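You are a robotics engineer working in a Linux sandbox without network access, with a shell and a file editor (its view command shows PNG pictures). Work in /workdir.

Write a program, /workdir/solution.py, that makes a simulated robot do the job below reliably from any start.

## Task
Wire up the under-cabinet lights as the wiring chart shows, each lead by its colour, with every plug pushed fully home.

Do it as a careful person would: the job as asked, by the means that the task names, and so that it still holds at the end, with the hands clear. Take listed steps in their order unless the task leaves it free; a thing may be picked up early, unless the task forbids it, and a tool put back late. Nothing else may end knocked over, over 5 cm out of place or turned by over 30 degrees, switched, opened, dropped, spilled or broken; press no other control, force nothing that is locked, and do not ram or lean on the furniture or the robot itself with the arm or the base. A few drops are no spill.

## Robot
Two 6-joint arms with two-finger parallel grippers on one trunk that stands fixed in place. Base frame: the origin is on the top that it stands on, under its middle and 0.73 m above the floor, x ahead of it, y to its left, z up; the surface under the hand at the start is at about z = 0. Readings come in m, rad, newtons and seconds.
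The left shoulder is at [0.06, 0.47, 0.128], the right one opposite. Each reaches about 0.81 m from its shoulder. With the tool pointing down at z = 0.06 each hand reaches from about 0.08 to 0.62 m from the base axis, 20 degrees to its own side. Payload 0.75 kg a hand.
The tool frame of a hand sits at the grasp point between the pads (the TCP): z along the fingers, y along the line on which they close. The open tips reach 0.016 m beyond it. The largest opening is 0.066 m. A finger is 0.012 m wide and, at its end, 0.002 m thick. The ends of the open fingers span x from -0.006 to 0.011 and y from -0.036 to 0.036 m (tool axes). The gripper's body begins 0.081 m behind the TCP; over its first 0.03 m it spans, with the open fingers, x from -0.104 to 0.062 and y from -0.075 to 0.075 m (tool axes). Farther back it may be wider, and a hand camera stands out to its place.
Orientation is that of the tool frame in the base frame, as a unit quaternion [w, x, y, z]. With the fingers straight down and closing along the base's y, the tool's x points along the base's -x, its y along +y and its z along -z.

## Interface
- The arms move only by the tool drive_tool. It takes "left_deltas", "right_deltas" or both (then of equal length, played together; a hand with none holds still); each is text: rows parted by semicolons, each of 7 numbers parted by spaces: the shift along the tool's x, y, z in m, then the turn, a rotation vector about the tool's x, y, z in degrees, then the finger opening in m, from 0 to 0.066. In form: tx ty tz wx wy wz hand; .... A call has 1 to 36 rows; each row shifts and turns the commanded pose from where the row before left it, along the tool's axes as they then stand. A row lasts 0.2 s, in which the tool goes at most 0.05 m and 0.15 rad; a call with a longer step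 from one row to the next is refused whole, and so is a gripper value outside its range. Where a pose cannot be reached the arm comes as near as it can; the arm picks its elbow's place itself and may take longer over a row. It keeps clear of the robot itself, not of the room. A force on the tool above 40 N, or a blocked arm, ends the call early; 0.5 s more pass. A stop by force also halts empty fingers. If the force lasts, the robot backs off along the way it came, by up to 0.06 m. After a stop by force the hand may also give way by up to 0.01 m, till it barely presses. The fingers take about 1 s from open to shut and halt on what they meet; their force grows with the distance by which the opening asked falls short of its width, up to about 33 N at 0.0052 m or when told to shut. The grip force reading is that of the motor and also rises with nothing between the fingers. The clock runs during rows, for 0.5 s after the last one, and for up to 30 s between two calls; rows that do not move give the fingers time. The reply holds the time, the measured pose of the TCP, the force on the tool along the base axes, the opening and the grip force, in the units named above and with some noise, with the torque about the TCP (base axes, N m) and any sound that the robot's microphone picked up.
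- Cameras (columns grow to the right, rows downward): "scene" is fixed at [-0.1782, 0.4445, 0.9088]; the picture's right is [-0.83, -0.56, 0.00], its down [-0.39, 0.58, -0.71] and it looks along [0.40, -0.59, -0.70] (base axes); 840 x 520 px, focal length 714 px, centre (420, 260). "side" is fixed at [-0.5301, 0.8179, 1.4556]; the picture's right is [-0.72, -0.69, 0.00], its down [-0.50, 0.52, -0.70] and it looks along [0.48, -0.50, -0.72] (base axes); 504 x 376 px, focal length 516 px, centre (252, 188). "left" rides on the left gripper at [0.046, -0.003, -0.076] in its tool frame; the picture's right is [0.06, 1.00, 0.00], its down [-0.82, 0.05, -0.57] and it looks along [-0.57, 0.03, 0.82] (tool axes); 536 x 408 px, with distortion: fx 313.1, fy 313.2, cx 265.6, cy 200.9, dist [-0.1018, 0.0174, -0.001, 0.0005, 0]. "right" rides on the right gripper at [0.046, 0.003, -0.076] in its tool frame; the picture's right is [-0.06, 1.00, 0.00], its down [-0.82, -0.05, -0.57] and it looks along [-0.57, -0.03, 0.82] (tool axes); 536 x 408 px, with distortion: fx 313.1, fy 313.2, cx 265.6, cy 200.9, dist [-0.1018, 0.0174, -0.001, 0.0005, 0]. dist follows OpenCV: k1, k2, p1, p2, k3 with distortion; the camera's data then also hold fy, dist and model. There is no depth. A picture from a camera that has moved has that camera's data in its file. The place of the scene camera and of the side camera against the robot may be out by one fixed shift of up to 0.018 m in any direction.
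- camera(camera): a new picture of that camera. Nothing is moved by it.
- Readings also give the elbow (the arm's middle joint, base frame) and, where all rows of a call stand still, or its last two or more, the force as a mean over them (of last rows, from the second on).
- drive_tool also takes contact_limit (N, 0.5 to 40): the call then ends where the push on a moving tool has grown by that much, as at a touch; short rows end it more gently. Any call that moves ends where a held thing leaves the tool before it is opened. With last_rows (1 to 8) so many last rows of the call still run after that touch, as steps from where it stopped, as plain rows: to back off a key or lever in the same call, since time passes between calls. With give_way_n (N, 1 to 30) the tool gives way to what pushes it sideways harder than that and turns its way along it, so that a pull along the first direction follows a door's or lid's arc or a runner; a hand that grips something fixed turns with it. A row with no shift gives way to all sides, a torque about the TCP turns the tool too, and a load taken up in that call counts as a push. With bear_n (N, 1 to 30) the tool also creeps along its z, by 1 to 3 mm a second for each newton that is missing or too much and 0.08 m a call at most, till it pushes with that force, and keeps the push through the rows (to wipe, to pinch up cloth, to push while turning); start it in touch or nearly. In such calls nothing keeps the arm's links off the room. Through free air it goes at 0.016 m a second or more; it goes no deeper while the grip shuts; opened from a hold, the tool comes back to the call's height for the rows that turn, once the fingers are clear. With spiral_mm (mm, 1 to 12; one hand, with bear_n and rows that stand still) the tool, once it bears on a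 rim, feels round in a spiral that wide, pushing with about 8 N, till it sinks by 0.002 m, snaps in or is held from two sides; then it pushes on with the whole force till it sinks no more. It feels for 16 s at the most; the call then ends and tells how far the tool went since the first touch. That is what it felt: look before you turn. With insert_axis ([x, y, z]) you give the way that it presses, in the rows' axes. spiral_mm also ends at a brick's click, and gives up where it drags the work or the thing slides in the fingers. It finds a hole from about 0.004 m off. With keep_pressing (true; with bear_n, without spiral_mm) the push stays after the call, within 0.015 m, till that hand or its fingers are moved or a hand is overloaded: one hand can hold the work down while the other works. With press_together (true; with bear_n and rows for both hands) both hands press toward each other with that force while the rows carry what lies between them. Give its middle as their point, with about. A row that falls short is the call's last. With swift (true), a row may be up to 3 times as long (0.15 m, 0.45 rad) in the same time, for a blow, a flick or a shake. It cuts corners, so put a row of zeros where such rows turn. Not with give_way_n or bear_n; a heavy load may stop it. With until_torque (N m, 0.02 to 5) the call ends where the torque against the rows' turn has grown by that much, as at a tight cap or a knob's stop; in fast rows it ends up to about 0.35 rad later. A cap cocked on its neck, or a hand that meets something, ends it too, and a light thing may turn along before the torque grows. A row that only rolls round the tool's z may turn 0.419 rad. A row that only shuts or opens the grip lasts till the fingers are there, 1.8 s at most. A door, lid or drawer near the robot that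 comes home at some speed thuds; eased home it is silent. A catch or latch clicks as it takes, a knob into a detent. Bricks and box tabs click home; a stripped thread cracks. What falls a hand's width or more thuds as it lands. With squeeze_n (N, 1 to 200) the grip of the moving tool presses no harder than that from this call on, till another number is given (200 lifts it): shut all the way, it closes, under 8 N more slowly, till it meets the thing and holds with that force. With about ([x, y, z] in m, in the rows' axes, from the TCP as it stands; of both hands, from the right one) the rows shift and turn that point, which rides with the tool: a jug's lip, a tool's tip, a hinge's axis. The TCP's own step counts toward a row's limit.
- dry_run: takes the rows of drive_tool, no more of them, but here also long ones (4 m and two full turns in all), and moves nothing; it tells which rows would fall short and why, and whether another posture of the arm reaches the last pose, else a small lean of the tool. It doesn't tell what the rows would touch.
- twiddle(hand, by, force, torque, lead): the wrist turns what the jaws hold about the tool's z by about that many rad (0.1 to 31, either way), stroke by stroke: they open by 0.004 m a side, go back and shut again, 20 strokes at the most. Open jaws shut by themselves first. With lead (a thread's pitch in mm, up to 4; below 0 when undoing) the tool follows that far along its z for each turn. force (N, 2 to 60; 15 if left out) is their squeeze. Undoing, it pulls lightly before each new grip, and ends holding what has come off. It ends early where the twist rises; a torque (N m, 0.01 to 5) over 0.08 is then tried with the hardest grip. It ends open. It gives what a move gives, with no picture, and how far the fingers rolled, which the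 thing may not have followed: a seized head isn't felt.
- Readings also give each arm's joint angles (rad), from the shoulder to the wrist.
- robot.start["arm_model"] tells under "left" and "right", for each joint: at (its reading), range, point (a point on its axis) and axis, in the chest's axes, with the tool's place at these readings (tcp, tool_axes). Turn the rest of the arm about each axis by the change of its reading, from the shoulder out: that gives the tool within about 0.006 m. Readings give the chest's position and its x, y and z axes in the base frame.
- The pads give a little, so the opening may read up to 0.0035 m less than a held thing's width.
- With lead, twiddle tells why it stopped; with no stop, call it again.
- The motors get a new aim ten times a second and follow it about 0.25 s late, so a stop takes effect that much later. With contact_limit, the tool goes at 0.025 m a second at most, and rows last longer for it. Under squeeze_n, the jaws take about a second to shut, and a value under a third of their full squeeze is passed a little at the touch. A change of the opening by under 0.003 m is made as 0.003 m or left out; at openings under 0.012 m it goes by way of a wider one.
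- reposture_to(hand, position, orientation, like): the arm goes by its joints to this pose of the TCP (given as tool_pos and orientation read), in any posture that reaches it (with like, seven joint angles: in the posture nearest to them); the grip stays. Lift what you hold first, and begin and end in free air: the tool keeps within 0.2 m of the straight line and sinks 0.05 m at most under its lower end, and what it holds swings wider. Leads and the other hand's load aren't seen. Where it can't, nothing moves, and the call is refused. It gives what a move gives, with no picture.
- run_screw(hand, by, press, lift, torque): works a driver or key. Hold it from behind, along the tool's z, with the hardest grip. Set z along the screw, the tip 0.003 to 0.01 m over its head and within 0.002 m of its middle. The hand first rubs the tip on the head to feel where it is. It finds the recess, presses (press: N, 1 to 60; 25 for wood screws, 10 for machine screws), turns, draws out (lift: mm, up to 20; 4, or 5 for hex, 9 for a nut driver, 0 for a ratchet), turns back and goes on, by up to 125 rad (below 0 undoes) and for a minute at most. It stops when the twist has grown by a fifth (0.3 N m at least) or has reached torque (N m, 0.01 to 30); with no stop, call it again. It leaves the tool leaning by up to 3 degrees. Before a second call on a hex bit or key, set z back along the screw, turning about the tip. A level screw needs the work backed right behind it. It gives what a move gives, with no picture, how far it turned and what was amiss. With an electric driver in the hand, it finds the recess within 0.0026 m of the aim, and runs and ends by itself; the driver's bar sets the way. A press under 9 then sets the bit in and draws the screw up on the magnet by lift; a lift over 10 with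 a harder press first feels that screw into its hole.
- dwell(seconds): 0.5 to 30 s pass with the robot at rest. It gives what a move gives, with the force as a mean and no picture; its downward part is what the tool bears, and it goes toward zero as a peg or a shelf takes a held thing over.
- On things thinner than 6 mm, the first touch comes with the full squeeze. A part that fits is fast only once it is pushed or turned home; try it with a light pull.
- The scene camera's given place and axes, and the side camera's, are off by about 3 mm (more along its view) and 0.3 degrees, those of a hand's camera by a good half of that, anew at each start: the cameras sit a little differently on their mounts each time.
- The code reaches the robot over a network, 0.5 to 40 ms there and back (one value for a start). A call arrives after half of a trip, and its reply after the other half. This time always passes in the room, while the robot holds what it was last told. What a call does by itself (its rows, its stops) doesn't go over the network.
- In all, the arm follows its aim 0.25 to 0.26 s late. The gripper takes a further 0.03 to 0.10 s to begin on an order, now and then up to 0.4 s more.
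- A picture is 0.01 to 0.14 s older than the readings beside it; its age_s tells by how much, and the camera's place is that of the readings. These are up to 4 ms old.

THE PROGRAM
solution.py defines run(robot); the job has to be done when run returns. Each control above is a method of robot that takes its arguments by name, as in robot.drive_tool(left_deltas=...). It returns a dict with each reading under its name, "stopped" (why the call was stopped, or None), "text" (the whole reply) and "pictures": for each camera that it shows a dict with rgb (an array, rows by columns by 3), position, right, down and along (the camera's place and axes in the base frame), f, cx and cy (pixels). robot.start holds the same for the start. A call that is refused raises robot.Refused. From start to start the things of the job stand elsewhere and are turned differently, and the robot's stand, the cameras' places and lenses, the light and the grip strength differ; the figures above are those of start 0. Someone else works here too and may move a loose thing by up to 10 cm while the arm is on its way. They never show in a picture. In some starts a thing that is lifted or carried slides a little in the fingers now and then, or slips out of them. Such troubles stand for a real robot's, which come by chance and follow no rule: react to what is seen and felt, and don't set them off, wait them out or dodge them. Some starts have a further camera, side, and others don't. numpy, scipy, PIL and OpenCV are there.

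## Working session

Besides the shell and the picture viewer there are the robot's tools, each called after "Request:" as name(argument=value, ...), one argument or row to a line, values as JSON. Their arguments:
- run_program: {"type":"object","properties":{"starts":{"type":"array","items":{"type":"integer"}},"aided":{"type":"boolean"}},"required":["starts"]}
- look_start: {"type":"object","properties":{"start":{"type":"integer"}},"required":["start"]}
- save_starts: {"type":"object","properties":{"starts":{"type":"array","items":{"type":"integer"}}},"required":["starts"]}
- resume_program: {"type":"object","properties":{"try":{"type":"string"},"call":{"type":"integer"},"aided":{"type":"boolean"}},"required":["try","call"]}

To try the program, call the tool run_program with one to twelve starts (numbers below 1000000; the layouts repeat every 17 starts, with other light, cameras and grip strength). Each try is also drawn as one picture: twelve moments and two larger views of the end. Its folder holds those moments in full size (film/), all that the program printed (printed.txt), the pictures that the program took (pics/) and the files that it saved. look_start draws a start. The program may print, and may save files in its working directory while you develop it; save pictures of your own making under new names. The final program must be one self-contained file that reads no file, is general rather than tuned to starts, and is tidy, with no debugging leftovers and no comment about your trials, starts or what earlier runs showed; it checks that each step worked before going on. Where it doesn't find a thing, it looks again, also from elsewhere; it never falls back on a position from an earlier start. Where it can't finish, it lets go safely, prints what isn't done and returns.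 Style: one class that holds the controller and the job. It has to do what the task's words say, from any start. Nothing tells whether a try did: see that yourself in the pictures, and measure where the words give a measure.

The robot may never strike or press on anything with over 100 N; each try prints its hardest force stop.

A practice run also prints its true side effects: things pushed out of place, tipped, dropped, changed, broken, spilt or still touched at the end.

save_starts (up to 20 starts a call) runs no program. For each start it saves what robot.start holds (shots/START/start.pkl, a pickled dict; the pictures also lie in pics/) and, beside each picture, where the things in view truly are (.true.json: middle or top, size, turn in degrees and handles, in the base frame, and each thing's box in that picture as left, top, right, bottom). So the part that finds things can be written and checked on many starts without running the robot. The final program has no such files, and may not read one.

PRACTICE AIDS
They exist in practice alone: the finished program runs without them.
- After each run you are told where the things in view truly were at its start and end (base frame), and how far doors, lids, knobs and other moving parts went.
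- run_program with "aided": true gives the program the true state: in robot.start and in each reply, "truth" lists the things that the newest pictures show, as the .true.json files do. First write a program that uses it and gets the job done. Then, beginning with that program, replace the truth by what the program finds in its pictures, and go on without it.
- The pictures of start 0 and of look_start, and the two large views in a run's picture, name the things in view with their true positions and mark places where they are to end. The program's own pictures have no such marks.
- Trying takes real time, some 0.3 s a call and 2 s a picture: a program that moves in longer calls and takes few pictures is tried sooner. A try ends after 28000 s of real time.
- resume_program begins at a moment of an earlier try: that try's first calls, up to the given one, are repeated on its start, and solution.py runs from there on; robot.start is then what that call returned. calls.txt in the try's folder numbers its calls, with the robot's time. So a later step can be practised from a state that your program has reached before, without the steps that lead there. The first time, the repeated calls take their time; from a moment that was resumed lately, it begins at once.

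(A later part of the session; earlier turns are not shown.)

```bash
cd /workdir && cat src/d_job.py src/z_run.py | tail -n +331; cat dev/full.py; cat build.py; cat lg.sh rg.sh maps2.py
```

```text
            snapped = socket in self.home
            tool = self.holding(arm, socket, min(self.tip(arm, socket)[0] + 0.001, PIN_LENGTH), aside)
            stopped = self.drive(arm, [self.pressing(arm, swung(tool, SOCKETS[socket], trim + rock), force)
                                       for rock in ROCKING])
            if snapped or stopped or arm.gap < 0.008:
                break
            self.look(arm)
            tip = self.tip(arm, socket)
            if socket not in self.filled and (np.linalg.norm(tip[1:]) > 0.0045 or tip[0] < 0.003 and force >= 7):
                break
            if force >= 7:
                self.filled.add(socket)
            trim = np.clip(trim - 0.6 * untwist(self.tool(arm) @ arm.held.pose)[3:], -0.06, 0.06)
        if not stopped:
            self.drive(arm, [self.pressing(arm, self.tool(arm), less) for less in np.linspace(force, -2, 8)[1:]])

    def plug_in(self, arm, socket):
        """Try the held plug in its socket, a little to the sides too, till its pin goes in."""
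        for aside in 0.0012 * np.array([(0, 0), (0, 0), (0, 1), (0, -1), (1, 0), (-1, 0)]):
            if self.line_up(arm, socket, aside):
                self.move(arm, self.holding(arm, socket, 0.004, aside), step=0.002, free=False)
                self.look_at_held(arm)
                self.push(arm, socket, aside)
                if socket in self.filled:
                    return
            self.move(arm, shifted(self.tool(arm), [-0.045 - self.tip(arm, socket)[0], 0, 0]), step=0.006, free=False)
            self.look_at_held(arm)
        raise RuntimeError("the pin does not find the socket '%s'" % socket)

    def check_socket(self, arm, socket):
        """Note what a new picture shows of a socket; gives the pose of the plug in it, if one is seen."""
        view = self.look(arm)
        seen = inv(view.pose)
        result = fit_plug(view, seen @ seated(socket), LEAD_FOR[socket], SEATED_SPREAD, (6, 4, 2),
                          [np.r_[short, np.zeros(5)] for short in (0, -0.003, -0.006)])
        if result.share < 0.9 and match_socket(view, seen, SOCKETS[socket], 4) is not None:
            for known in (self.filled, self.snapped, self.home):
                known.discard(socket)
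            self.pushes[socket].clear()
            return None
        if result.share < 0.6 or result.support < 40:
            return None
        if result.state[0] > -0.0007 and (socket in self.snapped or len(self.pushes[socket]) > 2):
            self.home.add(socket)
        elif result.state[0] < (-0.002 if result.share > 0.9 else -0.0035):
            self.home.discard(socket)
        return seated(socket) @ twist(result.state)

    def press_home(self, socket):
        """Take a new grip on a plug that is part of the way in, and push it again."""
        plug = Record(colour=LEAD_FOR[socket], pose=seated(socket, 0.006), clutter=NO_CLUTTER)
        way = self.way_to_socket(plug, socket)
        self.pushes[socket].append(way.arm and way.arm.name)
        if way.arm is None:
            raise RuntimeError("the plug in '%s' cannot be reached" % socket)
        arm = self.use(way.arm.name)
        self.travel(arm, withdrawn(way.start, 0.045), NARROW)
        for by in (0.02, 0.02, 0):
            measured = self.check_socket(arm, socket)
            if socket in self.home or socket not in self.filled:
                return
            plug.pose = plug.pose if measured is None else measured
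            self.settle(arm, withdrawn(astride(plug.pose, way.hold), by), 0.002)
        self.close_on(arm, plug, way.hold)
        self.look(arm)
        self.push(arm, socket)
        self.release(arm)
        self.check_socket(arm, socket)

    def put_down(self, arm):
        """Lay the held plug on a free spot near where it is."""
        plug = self.tool(arm) @ arm.held.pose
        if plug[0, 3] > -0.045:
            self.move(arm, shifted(self.tool(arm), [-0.05 - plug[0, 3], 0, 0]), step=0.006, free=False)
        spots = [lying(min(plug[0, 3], -0.085) - back, plug[1, 3] + side, heading(plug))
                 for back, side in product((0, 0.025, 0.05), (0, -0.025, 0.025))]
        self.carry(arm, min(spots, key=lambda spot: apart(spot, plug)
                            + cover(self.table.taken, spot, (-0.03, 0.025), (-0.02, 0.02))))
        plug = self.tool(arm) @ arm.held.pose
        spot = lying(*plug[:2, 3], heading(plug))
        self.failures.append(spot)
        for height in (0.015, 0.003):
            self.move(arm, shifted(spot, [0, 0, height]) @ inv(arm.held.pose), step=0.01, free=height > 0.01)

    def let_go(self):
        """Put down what the working hand holds, unless it is in a socket, and lift the hand clear."""
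        arm = self.working
        if arm.opening >= NARROW:
            return
        try:
            self.grip(arm, 0)
            if (arm.held and arm.gap > 0.008
                    and all(np.abs(self.tip(arm, socket) - [0.008, 0, 0]).max() > 0.005 for socket in self.filled)):
                self.put_down(arm)
        finally:
            self.release(arm)

    # ------------------------------------------------------------ the job

    def wire_one(self):
        """Take one loose plug to its socket, or clear the way for that."""
        self.survey()
        plug, socket = self.choose()
        if plug is None:
            plug = self.hidden_plug()
            self.setbacks[plug.colour] += 1
            if not self.draw_clear(plug):
                raise RuntimeError("a hidden plug cannot be pulled out")
            return
        obstacle = self.in_the_way(plug.colour)
        if obstacle and self.draw_clear(*obstacle):
            return
        setbacks = self.setbacks[plug.colour]
        self.setbacks[plug.colour] += 1
        self.failures.append(plug.pose)
        self.look_closely(plug)
        way = self.way_to_socket(plug, socket)
        draw_first = setbacks % 2 == 0 if way.crowding > CROWDED else setbacks % 3 == 2
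        if (draw_first or way.arm is None) and self.draw_clear(plug):
            return
        if way.arm is None:
            raise RuntimeError("the %s plug cannot be reached" % plug.colour)
        arm = self.use(way.arm.name)
        self.pick(arm, plug, socket, way)
        if not self.carry(arm, seated(socket)):
            raise RuntimeError("the %s lead has caught on something" % plug.colour)
        self.plug_in(arm, socket)
        self.failures.pop()
        self.setbacks[plug.colour] = 0
        self.loose = [other for other in self.loose if other is not plug]
        self.pushes[socket].append(arm.name)
        self.release(arm)
        self.check_socket(arm, socket)

    def inspect(self):
        """Look at every plug in the rail once more."""
        self.tugged = False
        for socket in [socket for socket in SOCKETS if socket in self.filled]:
            plug = Record(pose=seated(socket), clutter=NO_CLUTTER)
            way = self.way_for(plug, plug.pose, PLUG_GRASPS, {name: 5 * (name != "right") for name in self.arms})
            if way.arm:
                self.travel(self.use(way.arm.name), withdrawn(way.start, 0.06), OPEN)
                self.check_socket(way.arm, socket)

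    def next_step(self):
        """Do the next thing that is needed; tells whether the job is done."""
        self.let_go()
        if self.tugged:
            self.inspect()
        short = min(self.filled - self.home, key=lambda socket: (len(self.pushes[socket]), socket), default=None)
        if short and (len(self.pushes[short]) < 4 or len(self.filled) == len(SOCKETS)):
            self.press_home(short)
        elif len(self.filled) < len(SOCKETS):
            self.wire_one()
        else:
            self.inspect()
            return len(self.home) == len(SOCKETS)
        return False

    def attempt(self, step):
        """Run a step, and report the trouble if it meets any."""
        try:
            return step()
        except (RuntimeError, self.robot.Refused) as trouble:
            print("Trouble:", trouble)
            return False

    def run(self):
        try:
            if any(self.attempt(self.find_rail) for _ in range(3)):
                for _ in range(MOST_STEPS):
                    if self.attempt(self.next_step):
                        break
        finally:
            self.attempt(self.let_go)
            self.attempt(lambda: self.park(self.working))
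            for socket in SOCKETS:
                if socket not in self.home:
                    print("Not done: the %s lead is %s '%s'." % (
                        LEAD_FOR[socket], "not fully home in" if socket in self.filled else "not plugged into", socket))


def run(robot):
    Wiring(robot).run()

import functools, traceback, os, re
FITS=[]; PF=[]; VIEWS=open('views.pkl','wb')
_fit=fit; _fit_plug=fit_plug
def fit(*a,**k):
    r=_fit(*a,**k); FITS.append(r); del FITS[:-5]; return r
def fit_plug(*a,**k):
    r=_fit_plug(*a,**k); PF.append(r); return r
def mm(v): return '['+' '.join('%.1f'%(x*1e3) for x in v)+']'
def dg(v): return '['+' '.join('%.1f'%x for x in np.degrees(v))+']'
def ps(P): return '(%.0f,%.0f,%.0f)'%(P[0,3]*1e3,P[1,3]*1e3,heading(P))
def fs(f): return '%s %s sh %.2f sup %.0f'%(mm(f.state[:3]),dg(f.state[3:]),f.share,f.support)
def wrap(name,before=None,after=None):
    f=getattr(Wiring,name)
    @functools.wraps(f)
    def g(s,*a,**k):
        if before: before(s,*a,**k)
        try: o=f(s,*a,**k)
        except RuntimeError as e:
            if not hasattr(e,'said'): say(s.robot.n,'TROUBLE in',name,e); e.said=1
            raise
        if after: after(s,o,*a,**k)
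        return o
    setattr(Wiring,name,g)
def a_look(s,v,arm):
    x=FITS[-1]; t=''
    if arm.held:
        t=' held '+' | '.join(fs(h) for h in PF)
        if getattr(s,'sock',None): t+=' tip '+mm(s.tip(arm,s.sock))+' ang '+dg(untwist(s.tool(arm)@arm.held.pose)[3:])
    del PF[:]
    say(s.robot.n,'  look',arm.name[0],int(v.located),'sh %.2f sup %.0f sur %.1f so %d'%(x.share,x.support,x.surprise,(x.rows[:,7]>10).sum()//2)+t)
    pickle.dump((s.robot.n,Record(pose=v.pose,mount=s.mount(arm),tool=s.tool(arm),base=s.base(arm.state),filled=set(s.filled),gap=arm.gap,arm=arm.name,held=arm.held and Record(**vars(arm.held)),sock=getattr(s,'sock',None))),VIEWS); VIEWS.flush()
wrap('look',lambda s,a:PF.clear(),a_look)
def a_move(s,o,arm,*T,**k):
    say(s.robot.n,'  move',arm.name[0],'to',mm(T[-1][:3,3]),'err',mm((s.tool(arm)-T[-1])[:3,3]),'F',arm.force,'gap %.4f'%arm.gap,'sag',mm(arm.sag))
wrap('move',after=a_move)
def a_follow(s,o,arm,*a,**k):
    if getattr(s,'hauling',0): say(s.robot.n,'  haul',mm(s.tool(arm)[:3,3]),'lag',mm(backward(arm.chain,arm.command)-arm.joints),'F',arm.force,'gap %.4f'%arm.gap)
wrap('follow',after=a_follow)
wrap('haul',lambda s,*a:setattr(s,'hauling',1),lambda s,o,*a:(setattr(s,'hauling',0),o or say(s.robot.n,'SNAG')))
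def a_drive(s,o,arm,*a,**k):
    if getattr(s,'pushing',None) and arm.held: say(s.robot.n,'  push',o or '','tip',mm(s.tip(arm,s.sock)),'ang',dg(untwist(s.tool(arm)@arm.held.pose)[3:]),'cmd',mm((arm.command-arm.read)[:3,3]),'F',arm.force,'gap %.4f'%arm.gap)
wrap('drive',after=a_drive)
wrap('push',lambda s,*a:setattr(s,'pushing',1),lambda s,o,*a:(setattr(s,'pushing',0),say(s.robot.n,'PUSHED',a[1],a[1] in s.home)))
def mosaic(s,tag):
    t=s.table; im=np.full(t.taken.shape+(3,),128,np.float32); im[~np.isfinite(t.distance)]=90
    for c,rgb in dict(red=(0,0,255),blue=(255,0,0),yellow=(0,255,255),white=(255,255,255),black=(0,0,0)).items():
        a=t.leads[c][...,None]; im=im*(1-a)+a*np.array(rgb)
    im=np.ascontiguousarray(im.clip(0,255).astype(np.uint8))
    for p in s.loose:
        a,b=cells(apply(p.pose,[(0,0,0),(0.03,0,0)])).round().astype(int); cv2.line(im,tuple(a.tolist()),tuple(b.tolist()),(0,255,0),1)
    cv2.imwrite('map_%04d_%s.png'%(s.robot.n,tag),im[::-1,::-1])
wrap('survey',after=lambda s,o:(mosaic(s,'s'),say(s.robot.n,'SURVEY',' '.join('%s%s%.2f'%(p.colour[:3],ps(p.pose),p.score) for p in sorted(s.loose,key=lambda p:p.colour)))))
wrap('choose',after=lambda s,o:(setattr(s,'sock',None),o[0] and say(s.robot.n,'CHOOSE',o[0].colour,ps(o[0].pose),o[1])))
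def ws(w): return 'none' if w.cost==np.inf else '%s tilt %.0f %s cost %.1f crowd %.1f'%(w.arm.name,np.degrees(np.arcsin(w.hold[0,2])),mm(w.hold[:3,3]),w.cost,w.crowding)
wrap('way_to_socket',after=lambda s,w,plug,*a:say(s.robot.n,'PLAN',plug.colour,ps(plug.pose),ws(w),' '.join('%.0f/%.0f'%(100*a,100*b) for a,b in plug.clutter.values())))
wrap('way_to_draw',after=lambda s,w,plugs,cable,ideal:(mosaic(s,'d'),say(s.robot.n,'DRAW',plugs[0].colour,ps(plugs[0].pose),'cable %d ideal %.0f'%(23+4*len(cable),ideal*1e3),*((mm(w.start[:3,3]),'->',mm(w.end[:3,3]),ws(w)) if w else ('TROUBLE impossible',)))))
wrap('restate_command',after=lambda s,o,a:say(s.robot.n,'RESYNC'))
wrap('measure_lying',after=lambda s,o,arm,plug,first:say(s.robot.n,'  lying',ps(plug.pose),'z %.1f'%(plug.pose[2,3]*1e3),' | '.join(fs(h) for h in PF)))
wrap('check_socket',after=lambda s,o,arm,sock:say(s.robot.n,'DEPTH',sock,(lambda f:'%.1f sh %.2f sup %.0f'%(10+f.state[0]*1e3,f.share,f.support))(PF[-1]),'home' if sock in s.home else 'SHORT' if sock in s.filled else 'EMPTY'))
wrap('plug_in',lambda s,arm,sock,*a:setattr(s,'sock',sock))
wrap('press_home',lambda s,sock:(setattr(s,'sock',sock),say(s.robot.n,'PRESS',sock)))
def dump(s):
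    s.hauling=s.pushing=0
    pickle.dump({k:v for k,v in vars(s).items() if k not in('robot','now','table')},open('state_%d.pkl'%s.robot.n,'wb'))
wrap('next_step',dump)
wrap('hidden_plug',after=lambda s,o:say(s.robot.n,'HIDDEN',o.colour,ps(o.pose)))
for n in ('pinch_cable','wire_one','pick','look_closely','draw_clear','let_go','next_step'): wrap(n)
def run(robot):
    r=Logger(robot); t=time.process_time()
    number=int(re.findall(r'start(\d+)',os.getcwd())[-1])
    if os.path.exists('/workdir/dev/variant.py') or 'variant' in globals(): globals().get('variant',lambda n:None)(number)
    w=Wiring(r)
    try: w.run()
    except Exception: say(traceback.format_exc()); print(traceback.format_exc()[-200:])
    r.camera(camera='scene')
    say('END',len(w.home),len(w.filled),'calls',r.n,'clock',w.now['clock'],'cpu %.0f'%(time.process_time()-t))
import sys,glob
s=''.join(open(f).read() for f in sorted(glob.glob('src/[a-y]_*.py')))
if len(sys.argv)>1: s+=open('dev/logger.py').read()+open(sys.argv[1]).read()
else: s+=open('src/z_run.py').read()
open('solution.py','w').write(s); compile(s,'solution.py','exec')
#!/bin/bash
# lg.sh RUN PATTERN : compact log view
grep -E "$2" runs/$1/log.txt | sed -e 's/stopped in row.*measured one/STOP/' -e 's/ gap 0.010.//' -e 's/drive_tool {} None//' | tr -s ' ' | cut -c1-${3:-130}
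#!/bin/bash
# rg.sh RUN a b : log lines in a call range
awk -v a=$2 -v b=$3 '$1>=a && $1<=b' runs/$1/log.txt | sed -e 's/stopped in row.*measured one/STOP/' -e 's/ gap 0.010.//' -e 's/ sur [0-9.]*//' | tr -s ' ' | cut -c1-${4:-170}
# maps2.py scale cols RUN:a:b ... : sheet of the survey maps
import glob,cv2,numpy as np,sys
sc=float(sys.argv[1]); c=int(sys.argv[2]); ims=[]
for spec in sys.argv[3:]:
    r,a,b=spec.split(':')
    for f in sorted(glob.glob(f'runs/{r}/map_*_s.png')):
        if int(a)<=int(f.split('_')[-2])<=int(b):
            im=cv2.resize(cv2.imread(f)[:440,110:830],None,fx=sc,fy=sc,interpolation=cv2.INTER_AREA); cv2.putText(im,r[-3:]+' '+f[-10:-6],(5,im.shape[0]-5),0,.5,(0,255,255),1); im[-1]=im[:,-1:][0]=0; ims.append(im)
while len(ims)%c: ims.append(0*ims[0])
cv2.imwrite('v/s.png',np.vstack([np.hstack(ims[i:i+c]) for i in range(0,len(ims),c)]))
```

```bash
cd /workdir; ls runs | tail -30; python3 maps2.py 0.6 3 015_start134:0:60 015_start139:0:60 015_start142:0:60 015_start148:0:60 015_start152:0:60 013_start120:0:60 013_start121:0:60 013_start126:0:60 013_start128:0:60 013_start131:0:60 013_start119:0:60 013_start123:0:60
```

```text
010_start111
010_start112
010_start113
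010_start114
010_start115
010_start116
010_start117
011_start117
012_start117
013_start119
013_start120
013_start121
013_start122
013_start124
013_start126
013_start127
013_start129
013_start131
013_start132
013_start134
013_start135
014_start134
015_start134
015_start139
015_start142
015_start148
015_start151
015_start152
015_start168
015_start185
```

View /workdir/v/s.png

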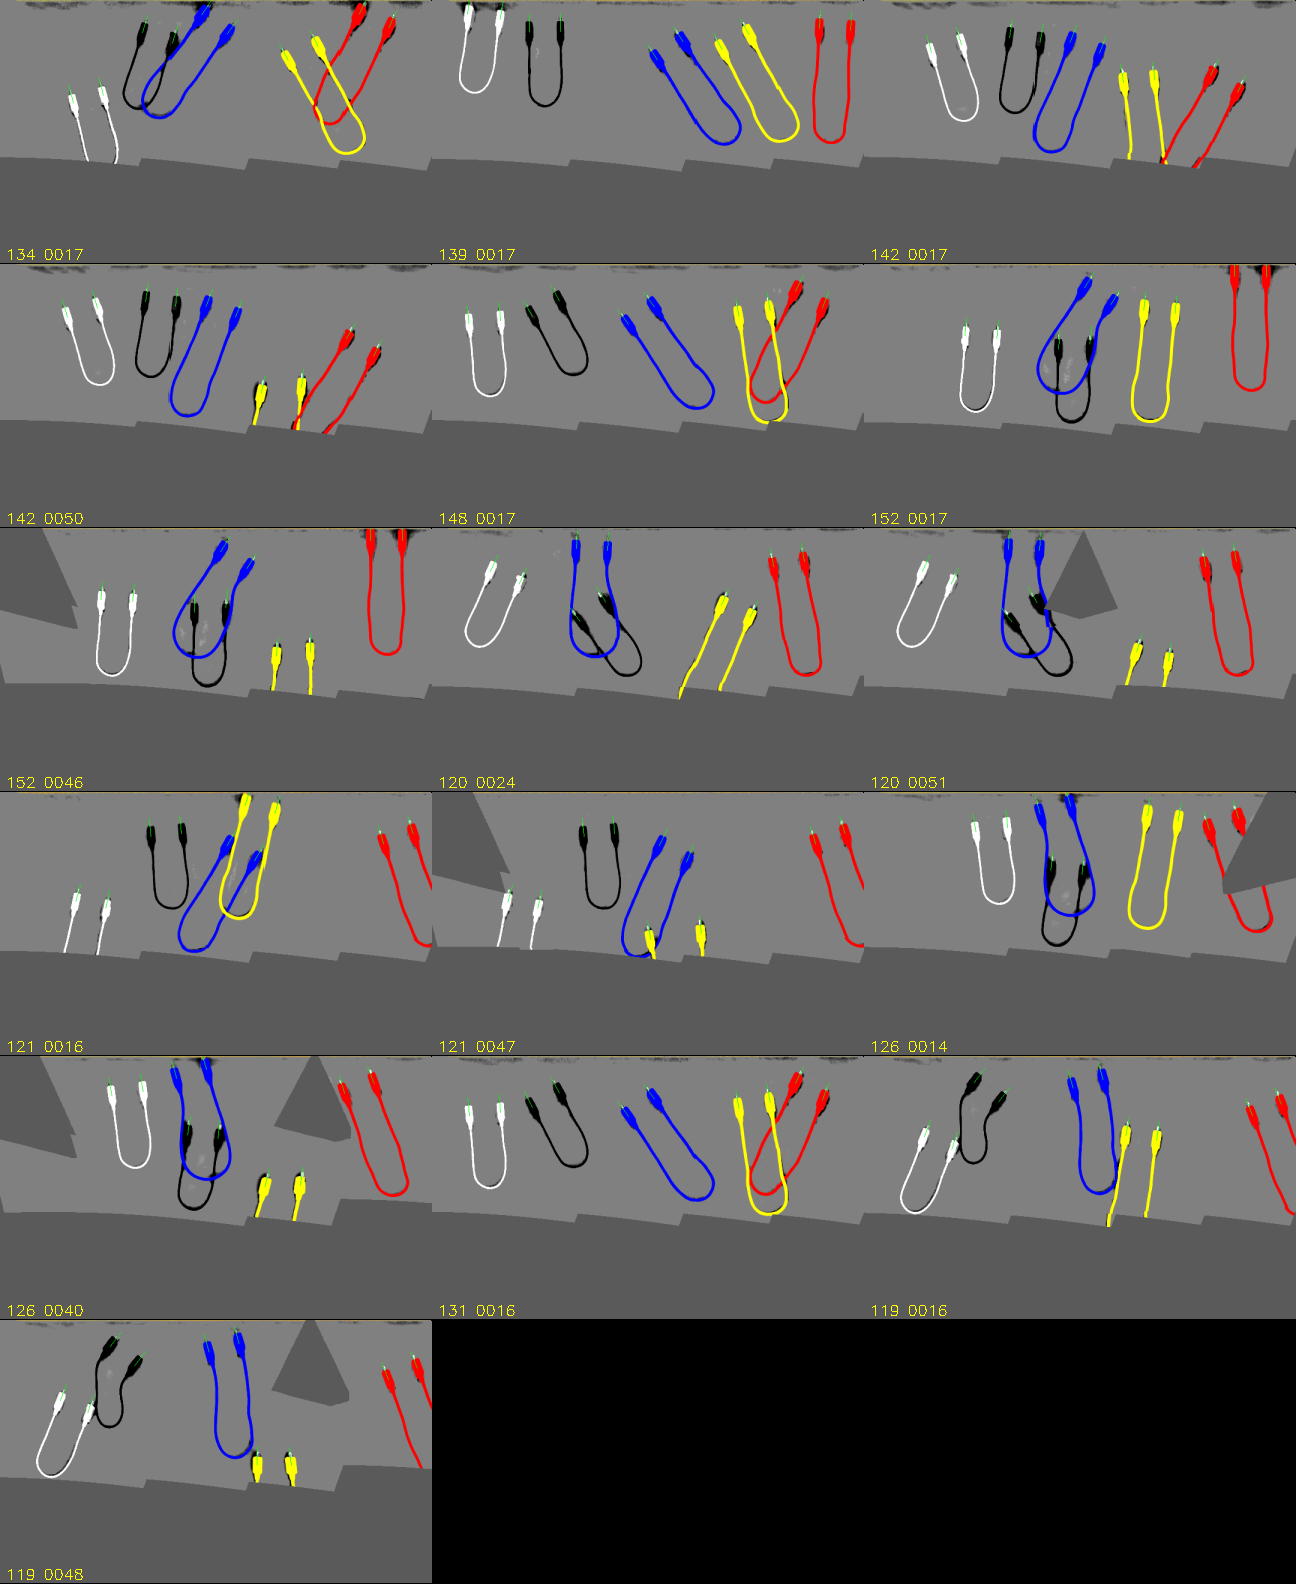

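View /workdir/start0/pics/000_scene.png

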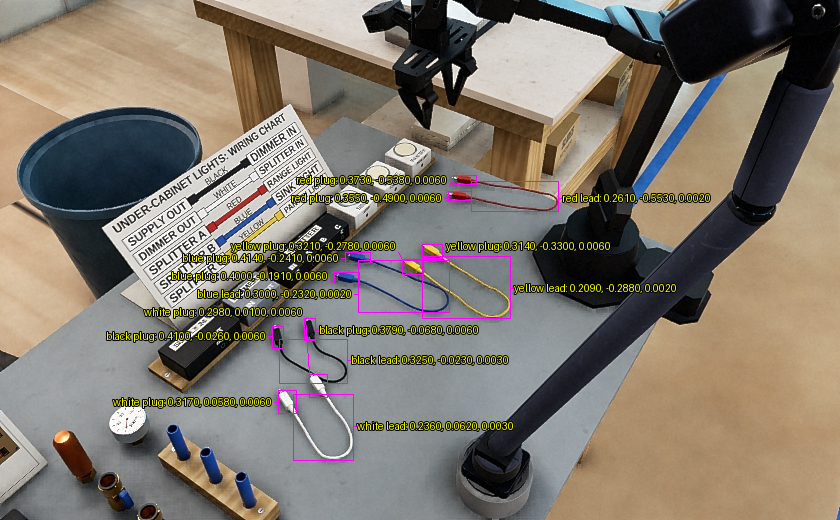

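```bash
cd /workdir && ./lg.sh 015_start185 "PRESS|DEPTH|TROUBLE|PUSHED" 110 | sed -n '1,200p' | tail -n +22 | head -60; cat t36.py; cat lib.py
```

```text
903 TROUBLE in follow the hand cannot get there
916 DEPTH splitter A 10.3 sh 1.00 sup 150 home
919 DEPTH splitter C 9.9 sh 1.00 sup 150 home
922 DEPTH sink light 10.2 sh 1.00 sup 150 home
925 DEPTH range light 10.4 sh 1.00 sup 150 home
928 DEPTH pantry light 10.1 sh 1.00 sup 150 home
1003 PUSHED splitter in True
1006 DEPTH splitter in 10.0 sh 1.00 sup 149 home
1051 PUSHED dimmer out True
1054 DEPTH dimmer out 10.0 sh 1.00 sup 149 home
1113 DEPTH dimmer out 10.0 sh 1.00 sup 146 home
1115 DEPTH splitter in 10.2 sh 1.00 sup 147 home
1117 DEPTH splitter A 10.4 sh 1.00 sup 148 home
1119 DEPTH splitter C 10.0 sh 1.00 sup 150 home
1121 DEPTH sink light 10.2 sh 1.00 sup 150 home
1123 DEPTH range light 10.4 sh 1.00 sup 150 home
1125 DEPTH pantry light 10.0 sh 1.00 sup 150 home
1131 TROUBLE in measure_lying the blue plug is not under the hand
1151 TROUBLE in follow STOP
1154 TROUBLE in follow STOP
1157 DEPTH dimmer out 9.7 sh 1.00 sup 143 home
1160 DEPTH splitter in 10.4 sh 1.00 sup 145 home
1163 DEPTH splitter A 10.3 sh 1.00 sup 148 home
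1166 DEPTH splitter C 10.2 sh 1.00 sup 148 home
1169 DEPTH sink light 10.2 sh 1.00 sup 146 home
1172 DEPTH range light 10.5 sh 1.00 sup 150 home
1175 DEPTH pantry light 10.0 sh 1.00 sup 150 home
1199 TROUBLE in wire_one the blue lead has caught on something
1203 TROUBLE in follow STOP
1208 DEPTH dimmer out 9.3 sh 1.00 sup 147 home
1211 DEPTH splitter in 9.6 sh 1.00 sup 147 home
1214 DEPTH splitter A 10.4 sh 1.00 sup 148 home
1217 DEPTH splitter C 9.9 sh 1.00 sup 148 home
1220 DEPTH sink light 10.2 sh 1.00 sup 148 home
1223 DEPTH range light 10.3 sh 1.00 sup 150 home
1226 DEPTH pantry light 9.9 sh 1.00 sup 150 home
1264 DEPTH dimmer out 8.8 sh 1.00 sup 148 home
1266 DEPTH splitter in 9.4 sh 1.00 sup 148 home
1268 DEPTH splitter A 10.3 sh 1.00 sup 150 home
1270 DEPTH splitter C 10.1 sh 1.00 sup 148 home
1272 DEPTH sink light 10.3 sh 1.00 sup 148 home
1274 DEPTH range light 10.4 sh 1.00 sup 150 home
1276 DEPTH pantry light 10.1 sh 1.00 sup 150 home
1394 PUSHED supply out True
1397 DEPTH supply out 10.5 sh 0.67 sup 88 home
1473 PUSHED dimmer in False
1476 DEPTH dimmer in 7.7 sh 0.80 sup 85 SHORT
1476 PRESS dimmer in
1478 DEPTH dimmer in 7.6 sh 0.68 sup 77 SHORT
1480 DEPTH dimmer in 7.6 sh 0.68 sup 67 SHORT
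1482 DEPTH dimmer in 7.6 sh 0.89 sup 85 SHORT
1506 PUSHED dimmer in False
1509 DEPTH dimmer in 7.5 sh 0.75 sup 80 SHORT
1509 PRESS dimmer in
1513 DEPTH dimmer in 7.3 sh 0.68 sup 71 SHORT
1516 DEPTH dimmer in 7.3 sh 0.62 sup 60 SHORT
1520 DEPTH dimmer in 7.3 sh 0.64 sup 61 SHORT
1545 PUSHED dimmer in False
1548 DEPTH dimmer in 8.0 sh 0.61 sup 63 SHORT
1548 PRESS dimmer in
from lib import *
# offline: draw planning and hidden plug from a saved map picture + state
def load(run,n,m):
    w=Wiring.__new__(Wiring); vars(w).update(pickle.load(open(f'runs/{run}/state_{n}.pkl','rb')))
    im=cv2.imread(f'runs/{run}/map_{m}.png')[::-1,::-1].astype(np.float32); t=blank_map()
    for c,rgb in dict(red=(0,0,255),blue=(255,0,0),yellow=(0,255,255),white=(255,255,255),black=(0,0,0)).items():
        t.leads[c]=(np.abs(im-rgb).max(2)<60).astype(np.float32)
    t.taken=np.minimum(sum(t.leads.values()),1); w.table=t; w.within_reach=lambda *a:True; return w
def ws(w): return '%s tilt %.0f cost %.1f crowd %.1f'%(w.arm.name,np.degrees(np.arcsin(w.hold[0,2])),w.cost,w.crowding),w.start[:3,3],w.end[:3,3]
ns=sorted(int(f.split('_')[-1][:-4]) for f in glob.glob('runs/009_start1/state_*')); print(ns)
w=load('009_start1',min(n for n in ns if n>423),'0423_d'); p=[p for p in w.loose if p.colour=='white'][0]
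t=time.time(); c=trace_cable(w.table.leads['white'],p.pose,.17); print(ws(w.way_to_draw([q for q in w.loose if q.colour=='white'],c,.129)),time.time()-t)
w=load('009_start1',669,'0669_s'); p=w.hidden_plug(); print(p.colour,p.pose[:2,3],heading(p.pose))
t=time.time(); c=trace_cable(w.table.leads['white'],p.pose,.1); print(len(c),ws(w.way_to_draw([p],c,.06)),time.time()-t)

w=load('010_start104',332,'0352_s')
for p in w.loose:
    if p.colour=='blue':
        t=time.time(); c=trace_cable(w.table.leads['blue'],p.pose,.11); x=w.way_to_draw([p],c,.06); print(p.pose[:2,3],len(c),x and ws(x),time.time()-t)
w=load('010_start104',294,'0286_s')
for p in w.loose:
    if p.colour=='blue':
        t=time.time(); c=trace_cable(w.table.leads['blue'],p.pose,.11); x=w.way_to_draw([p],c,.06); print(p.pose[:2,3],len(c),x and ws(x),time.time()-t)
# dev: loads the program's sources as a module namespace
import pickle,time,sys,glob,os
exec(compile(''.join(open(_f).read() for _f in sorted(glob.glob('/workdir/src/[a-y]_*.py'))),'/workdir/solution.py','exec'))
np.set_printoptions(precision=4,suppress=True,linewidth=170)
def draw(view,res=None,scale=2,label=None,rot=True):
    im=cv2.resize(np.ascontiguousarray(view.rgb[:,:,::-1]).astype(np.uint8),None,fx=scale,fy=scale,interpolation=cv2.INTER_CUBIC)
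    for r in ([] if res is None else res if isinstance(res,list) else [res]):
        for row,a in zip(r.rows,r.agree):
            p=tuple(((row[3:5]+.5)*scale-.5).round().astype(int)); cv2.circle(im,p,4 if row[7]>10 else 1,(0,255,0) if a else (0,0,255),1)
    if rot: im=np.ascontiguousarray(im[::-1,::-1])
    if label is not None: cv2.putText(im,str(label),(5,20),0,.6,(0,255,255),2)
    return im
def sheet(ims,name='v/s.png',cols=3):
    h=max(i.shape[0] for i in ims); w=max(i.shape[1] for i in ims); cols=min(cols,len(ims))
    S=np.zeros(((len(ims)+cols-1)//cols*h,cols*w,3),np.uint8)
    for k,i in enumerate(ims): S[k//cols*h:k//cols*h+i.shape[0],k%cols*w:k%cols*w+i.shape[1]]=i
    cv2.imwrite(name,S)
def calls(run):
    L=[]
    for n in sorted(glob.glob(f'/workdir/runs/{run}/calls_*.pkl')):
        f=open(n,'rb')
        while True:
            try: L.append(pickle.load(f))
            except EOFError: break
    return L
def pic(L,i,scale=1,crop=None):
    c,p=list(L[i][2]['pictures'].items())[0]; im=p['rgb'][:,:,::-1]
    if c in('left','right'): im=im[::-1,::-1]
    if crop: im=im[crop[1]:crop[3],crop[0]:crop[2]]
    im=cv2.resize(np.ascontiguousarray(im),None,fx=scale,fy=scale,interpolation=cv2.INTER_CUBIC if scale>1 else cv2.INTER_AREA)
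    cv2.putText(im,str(i),(5,20),0,.6,(0,255,255),2); return im
def replay_views(run):
    """views with poses, by running the program's look() on the logged calls"""
    L=calls(run); rb=Record(start=L[0][2]); w=Wiring(rb); w.find_rail(); V={}
    for i,e in enumerate(L):
        if 'right_tool_pos' in e[2]:
            w.now=e[2]
            for a in w.arms.values(): w.take_readings(a)
        if e[0]=='camera' and e[1]['camera'] in w.arms:
            rb.camera=lambda camera:e[2]; V[i]=w.look(w.arms[e[1]['camera']])
    return L,w,V
def views(run):
    f=open(f'/workdir/runs/{run}/views.pkl','rb'); V={}
    while True:
        try: n,v=pickle.load(f); V[n]=v
        except EOFError: return V
def full_view(L,V,i):
    v=make_view(L[i][2]['pictures'][V[i].arm]); v.pose=V[i].pose; return v
```

```bash
cd /workdir && ./lg.sh 015_start185 "PRESS|DEPTH|TROUBLE|PUSHED" 110 | sed -n '82,125p'; ./lg.sh 015_start185 "PRESS|DEPTH|TROUBLE|PUSHED" 110 | tail -8
```

```text
1550 DEPTH dimmer in 7.9 sh 0.64 sup 72 SHORT
1552 DEPTH dimmer in 8.0 sh 0.73 sup 72 SHORT
1556 DEPTH dimmer in 7.9 sh 0.65 sup 69 SHORT
1582 PUSHED dimmer in False
1585 DEPTH dimmer in 8.0 sh 0.67 sup 71 SHORT
1645 TROUBLE in pinch_cable the fingers have missed the cable
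1705 TROUBLE in pinch_cable the fingers have missed the cable
1760 TROUBLE in pinch_cable the fingers have missed the cable
1821 TROUBLE in pinch_cable the fingers have missed the cable
1869 TROUBLE in follow STOP
1875 DEPTH supply out 10.2 sh 0.86 sup 92 home
1878 DEPTH dimmer in 8.8 sh 0.71 sup 74 SHORT
1881 DEPTH dimmer out 7.7 sh 0.88 sup 131 home
1884 DEPTH splitter in 8.8 sh 1.00 sup 148 home
1887 DEPTH splitter A 10.3 sh 1.00 sup 148 home
1890 DEPTH splitter C 10.0 sh 1.00 sup 150 home
1893 DEPTH sink light 10.3 sh 1.00 sup 146 home
1896 DEPTH range light 10.3 sh 1.00 sup 150 home
1899 DEPTH pantry light 10.2 sh 1.00 sup 150 home
1946 TROUBLE in pinch_cable the fingers have missed the cable
1992 TROUBLE in follow STOP
1998 DEPTH supply out 10.2 sh 0.87 sup 103 home
2001 DEPTH dimmer in 7.8 sh 0.72 sup 77 SHORT
2004 DEPTH dimmer out 7.7 sh 0.91 sup 135 SHORT
2007 DEPTH splitter in 8.9 sh 1.00 sup 147 home
2010 DEPTH splitter A 10.2 sh 1.00 sup 148 home
2013 DEPTH splitter C 10.0 sh 1.00 sup 148 home
2016 DEPTH sink light 10.1 sh 1.00 sup 148 home
2019 DEPTH range light 10.4 sh 1.00 sup 150 home
2022 DEPTH pantry light 10.2 sh 1.00 sup 150 home
2022 PRESS dimmer out
2025 DEPTH dimmer out 7.3 sh 0.86 sup 125 SHORT
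2029 DEPTH dimmer out 7.8 sh 0.84 sup 116 SHORT
2032 DEPTH dimmer out 7.7 sh 0.79 sup 113 SHORT
2036 TROUBLE in press_home the fingers hold more than the white plug
2039 PRESS dimmer out
2042 DEPTH dimmer out 7.5 sh 0.81 sup 119 SHORT
2044 DEPTH dimmer out 7.6 sh 0.81 sup 115 SHORT
2046 DEPTH dimmer out 7.7 sh 0.82 sup 117 SHORT
2070 PUSHED dimmer out False
2073 DEPTH dimmer out 10.2 sh 0.83 sup 123 home
2133 TROUBLE in pinch_cable the fingers have missed the cable
2186 TROUBLE in follow STOP
2192 DEPTH supply out 10.0 sh 0.85 sup 99 home
2713 DEPTH dimmer in 3.8 sh 0.26 sup 22 SHORT
2715 DEPTH dimmer in 4.7 sh 0.22 sup 24 SHORT
2719 TROUBLE in press_home the fingers have missed the black plug
2722 PRESS dimmer in
2724 DEPTH dimmer in 8.2 sh 0.21 sup 25 SHORT
2727 DEPTH dimmer in 4.9 sh 0.19 sup 20 SHORT
2729 DEPTH dimmer in 4.0 sh 0.28 sup 27 SHORT
2731 TROUBLE in press_home the fingers have missed the black plug
```

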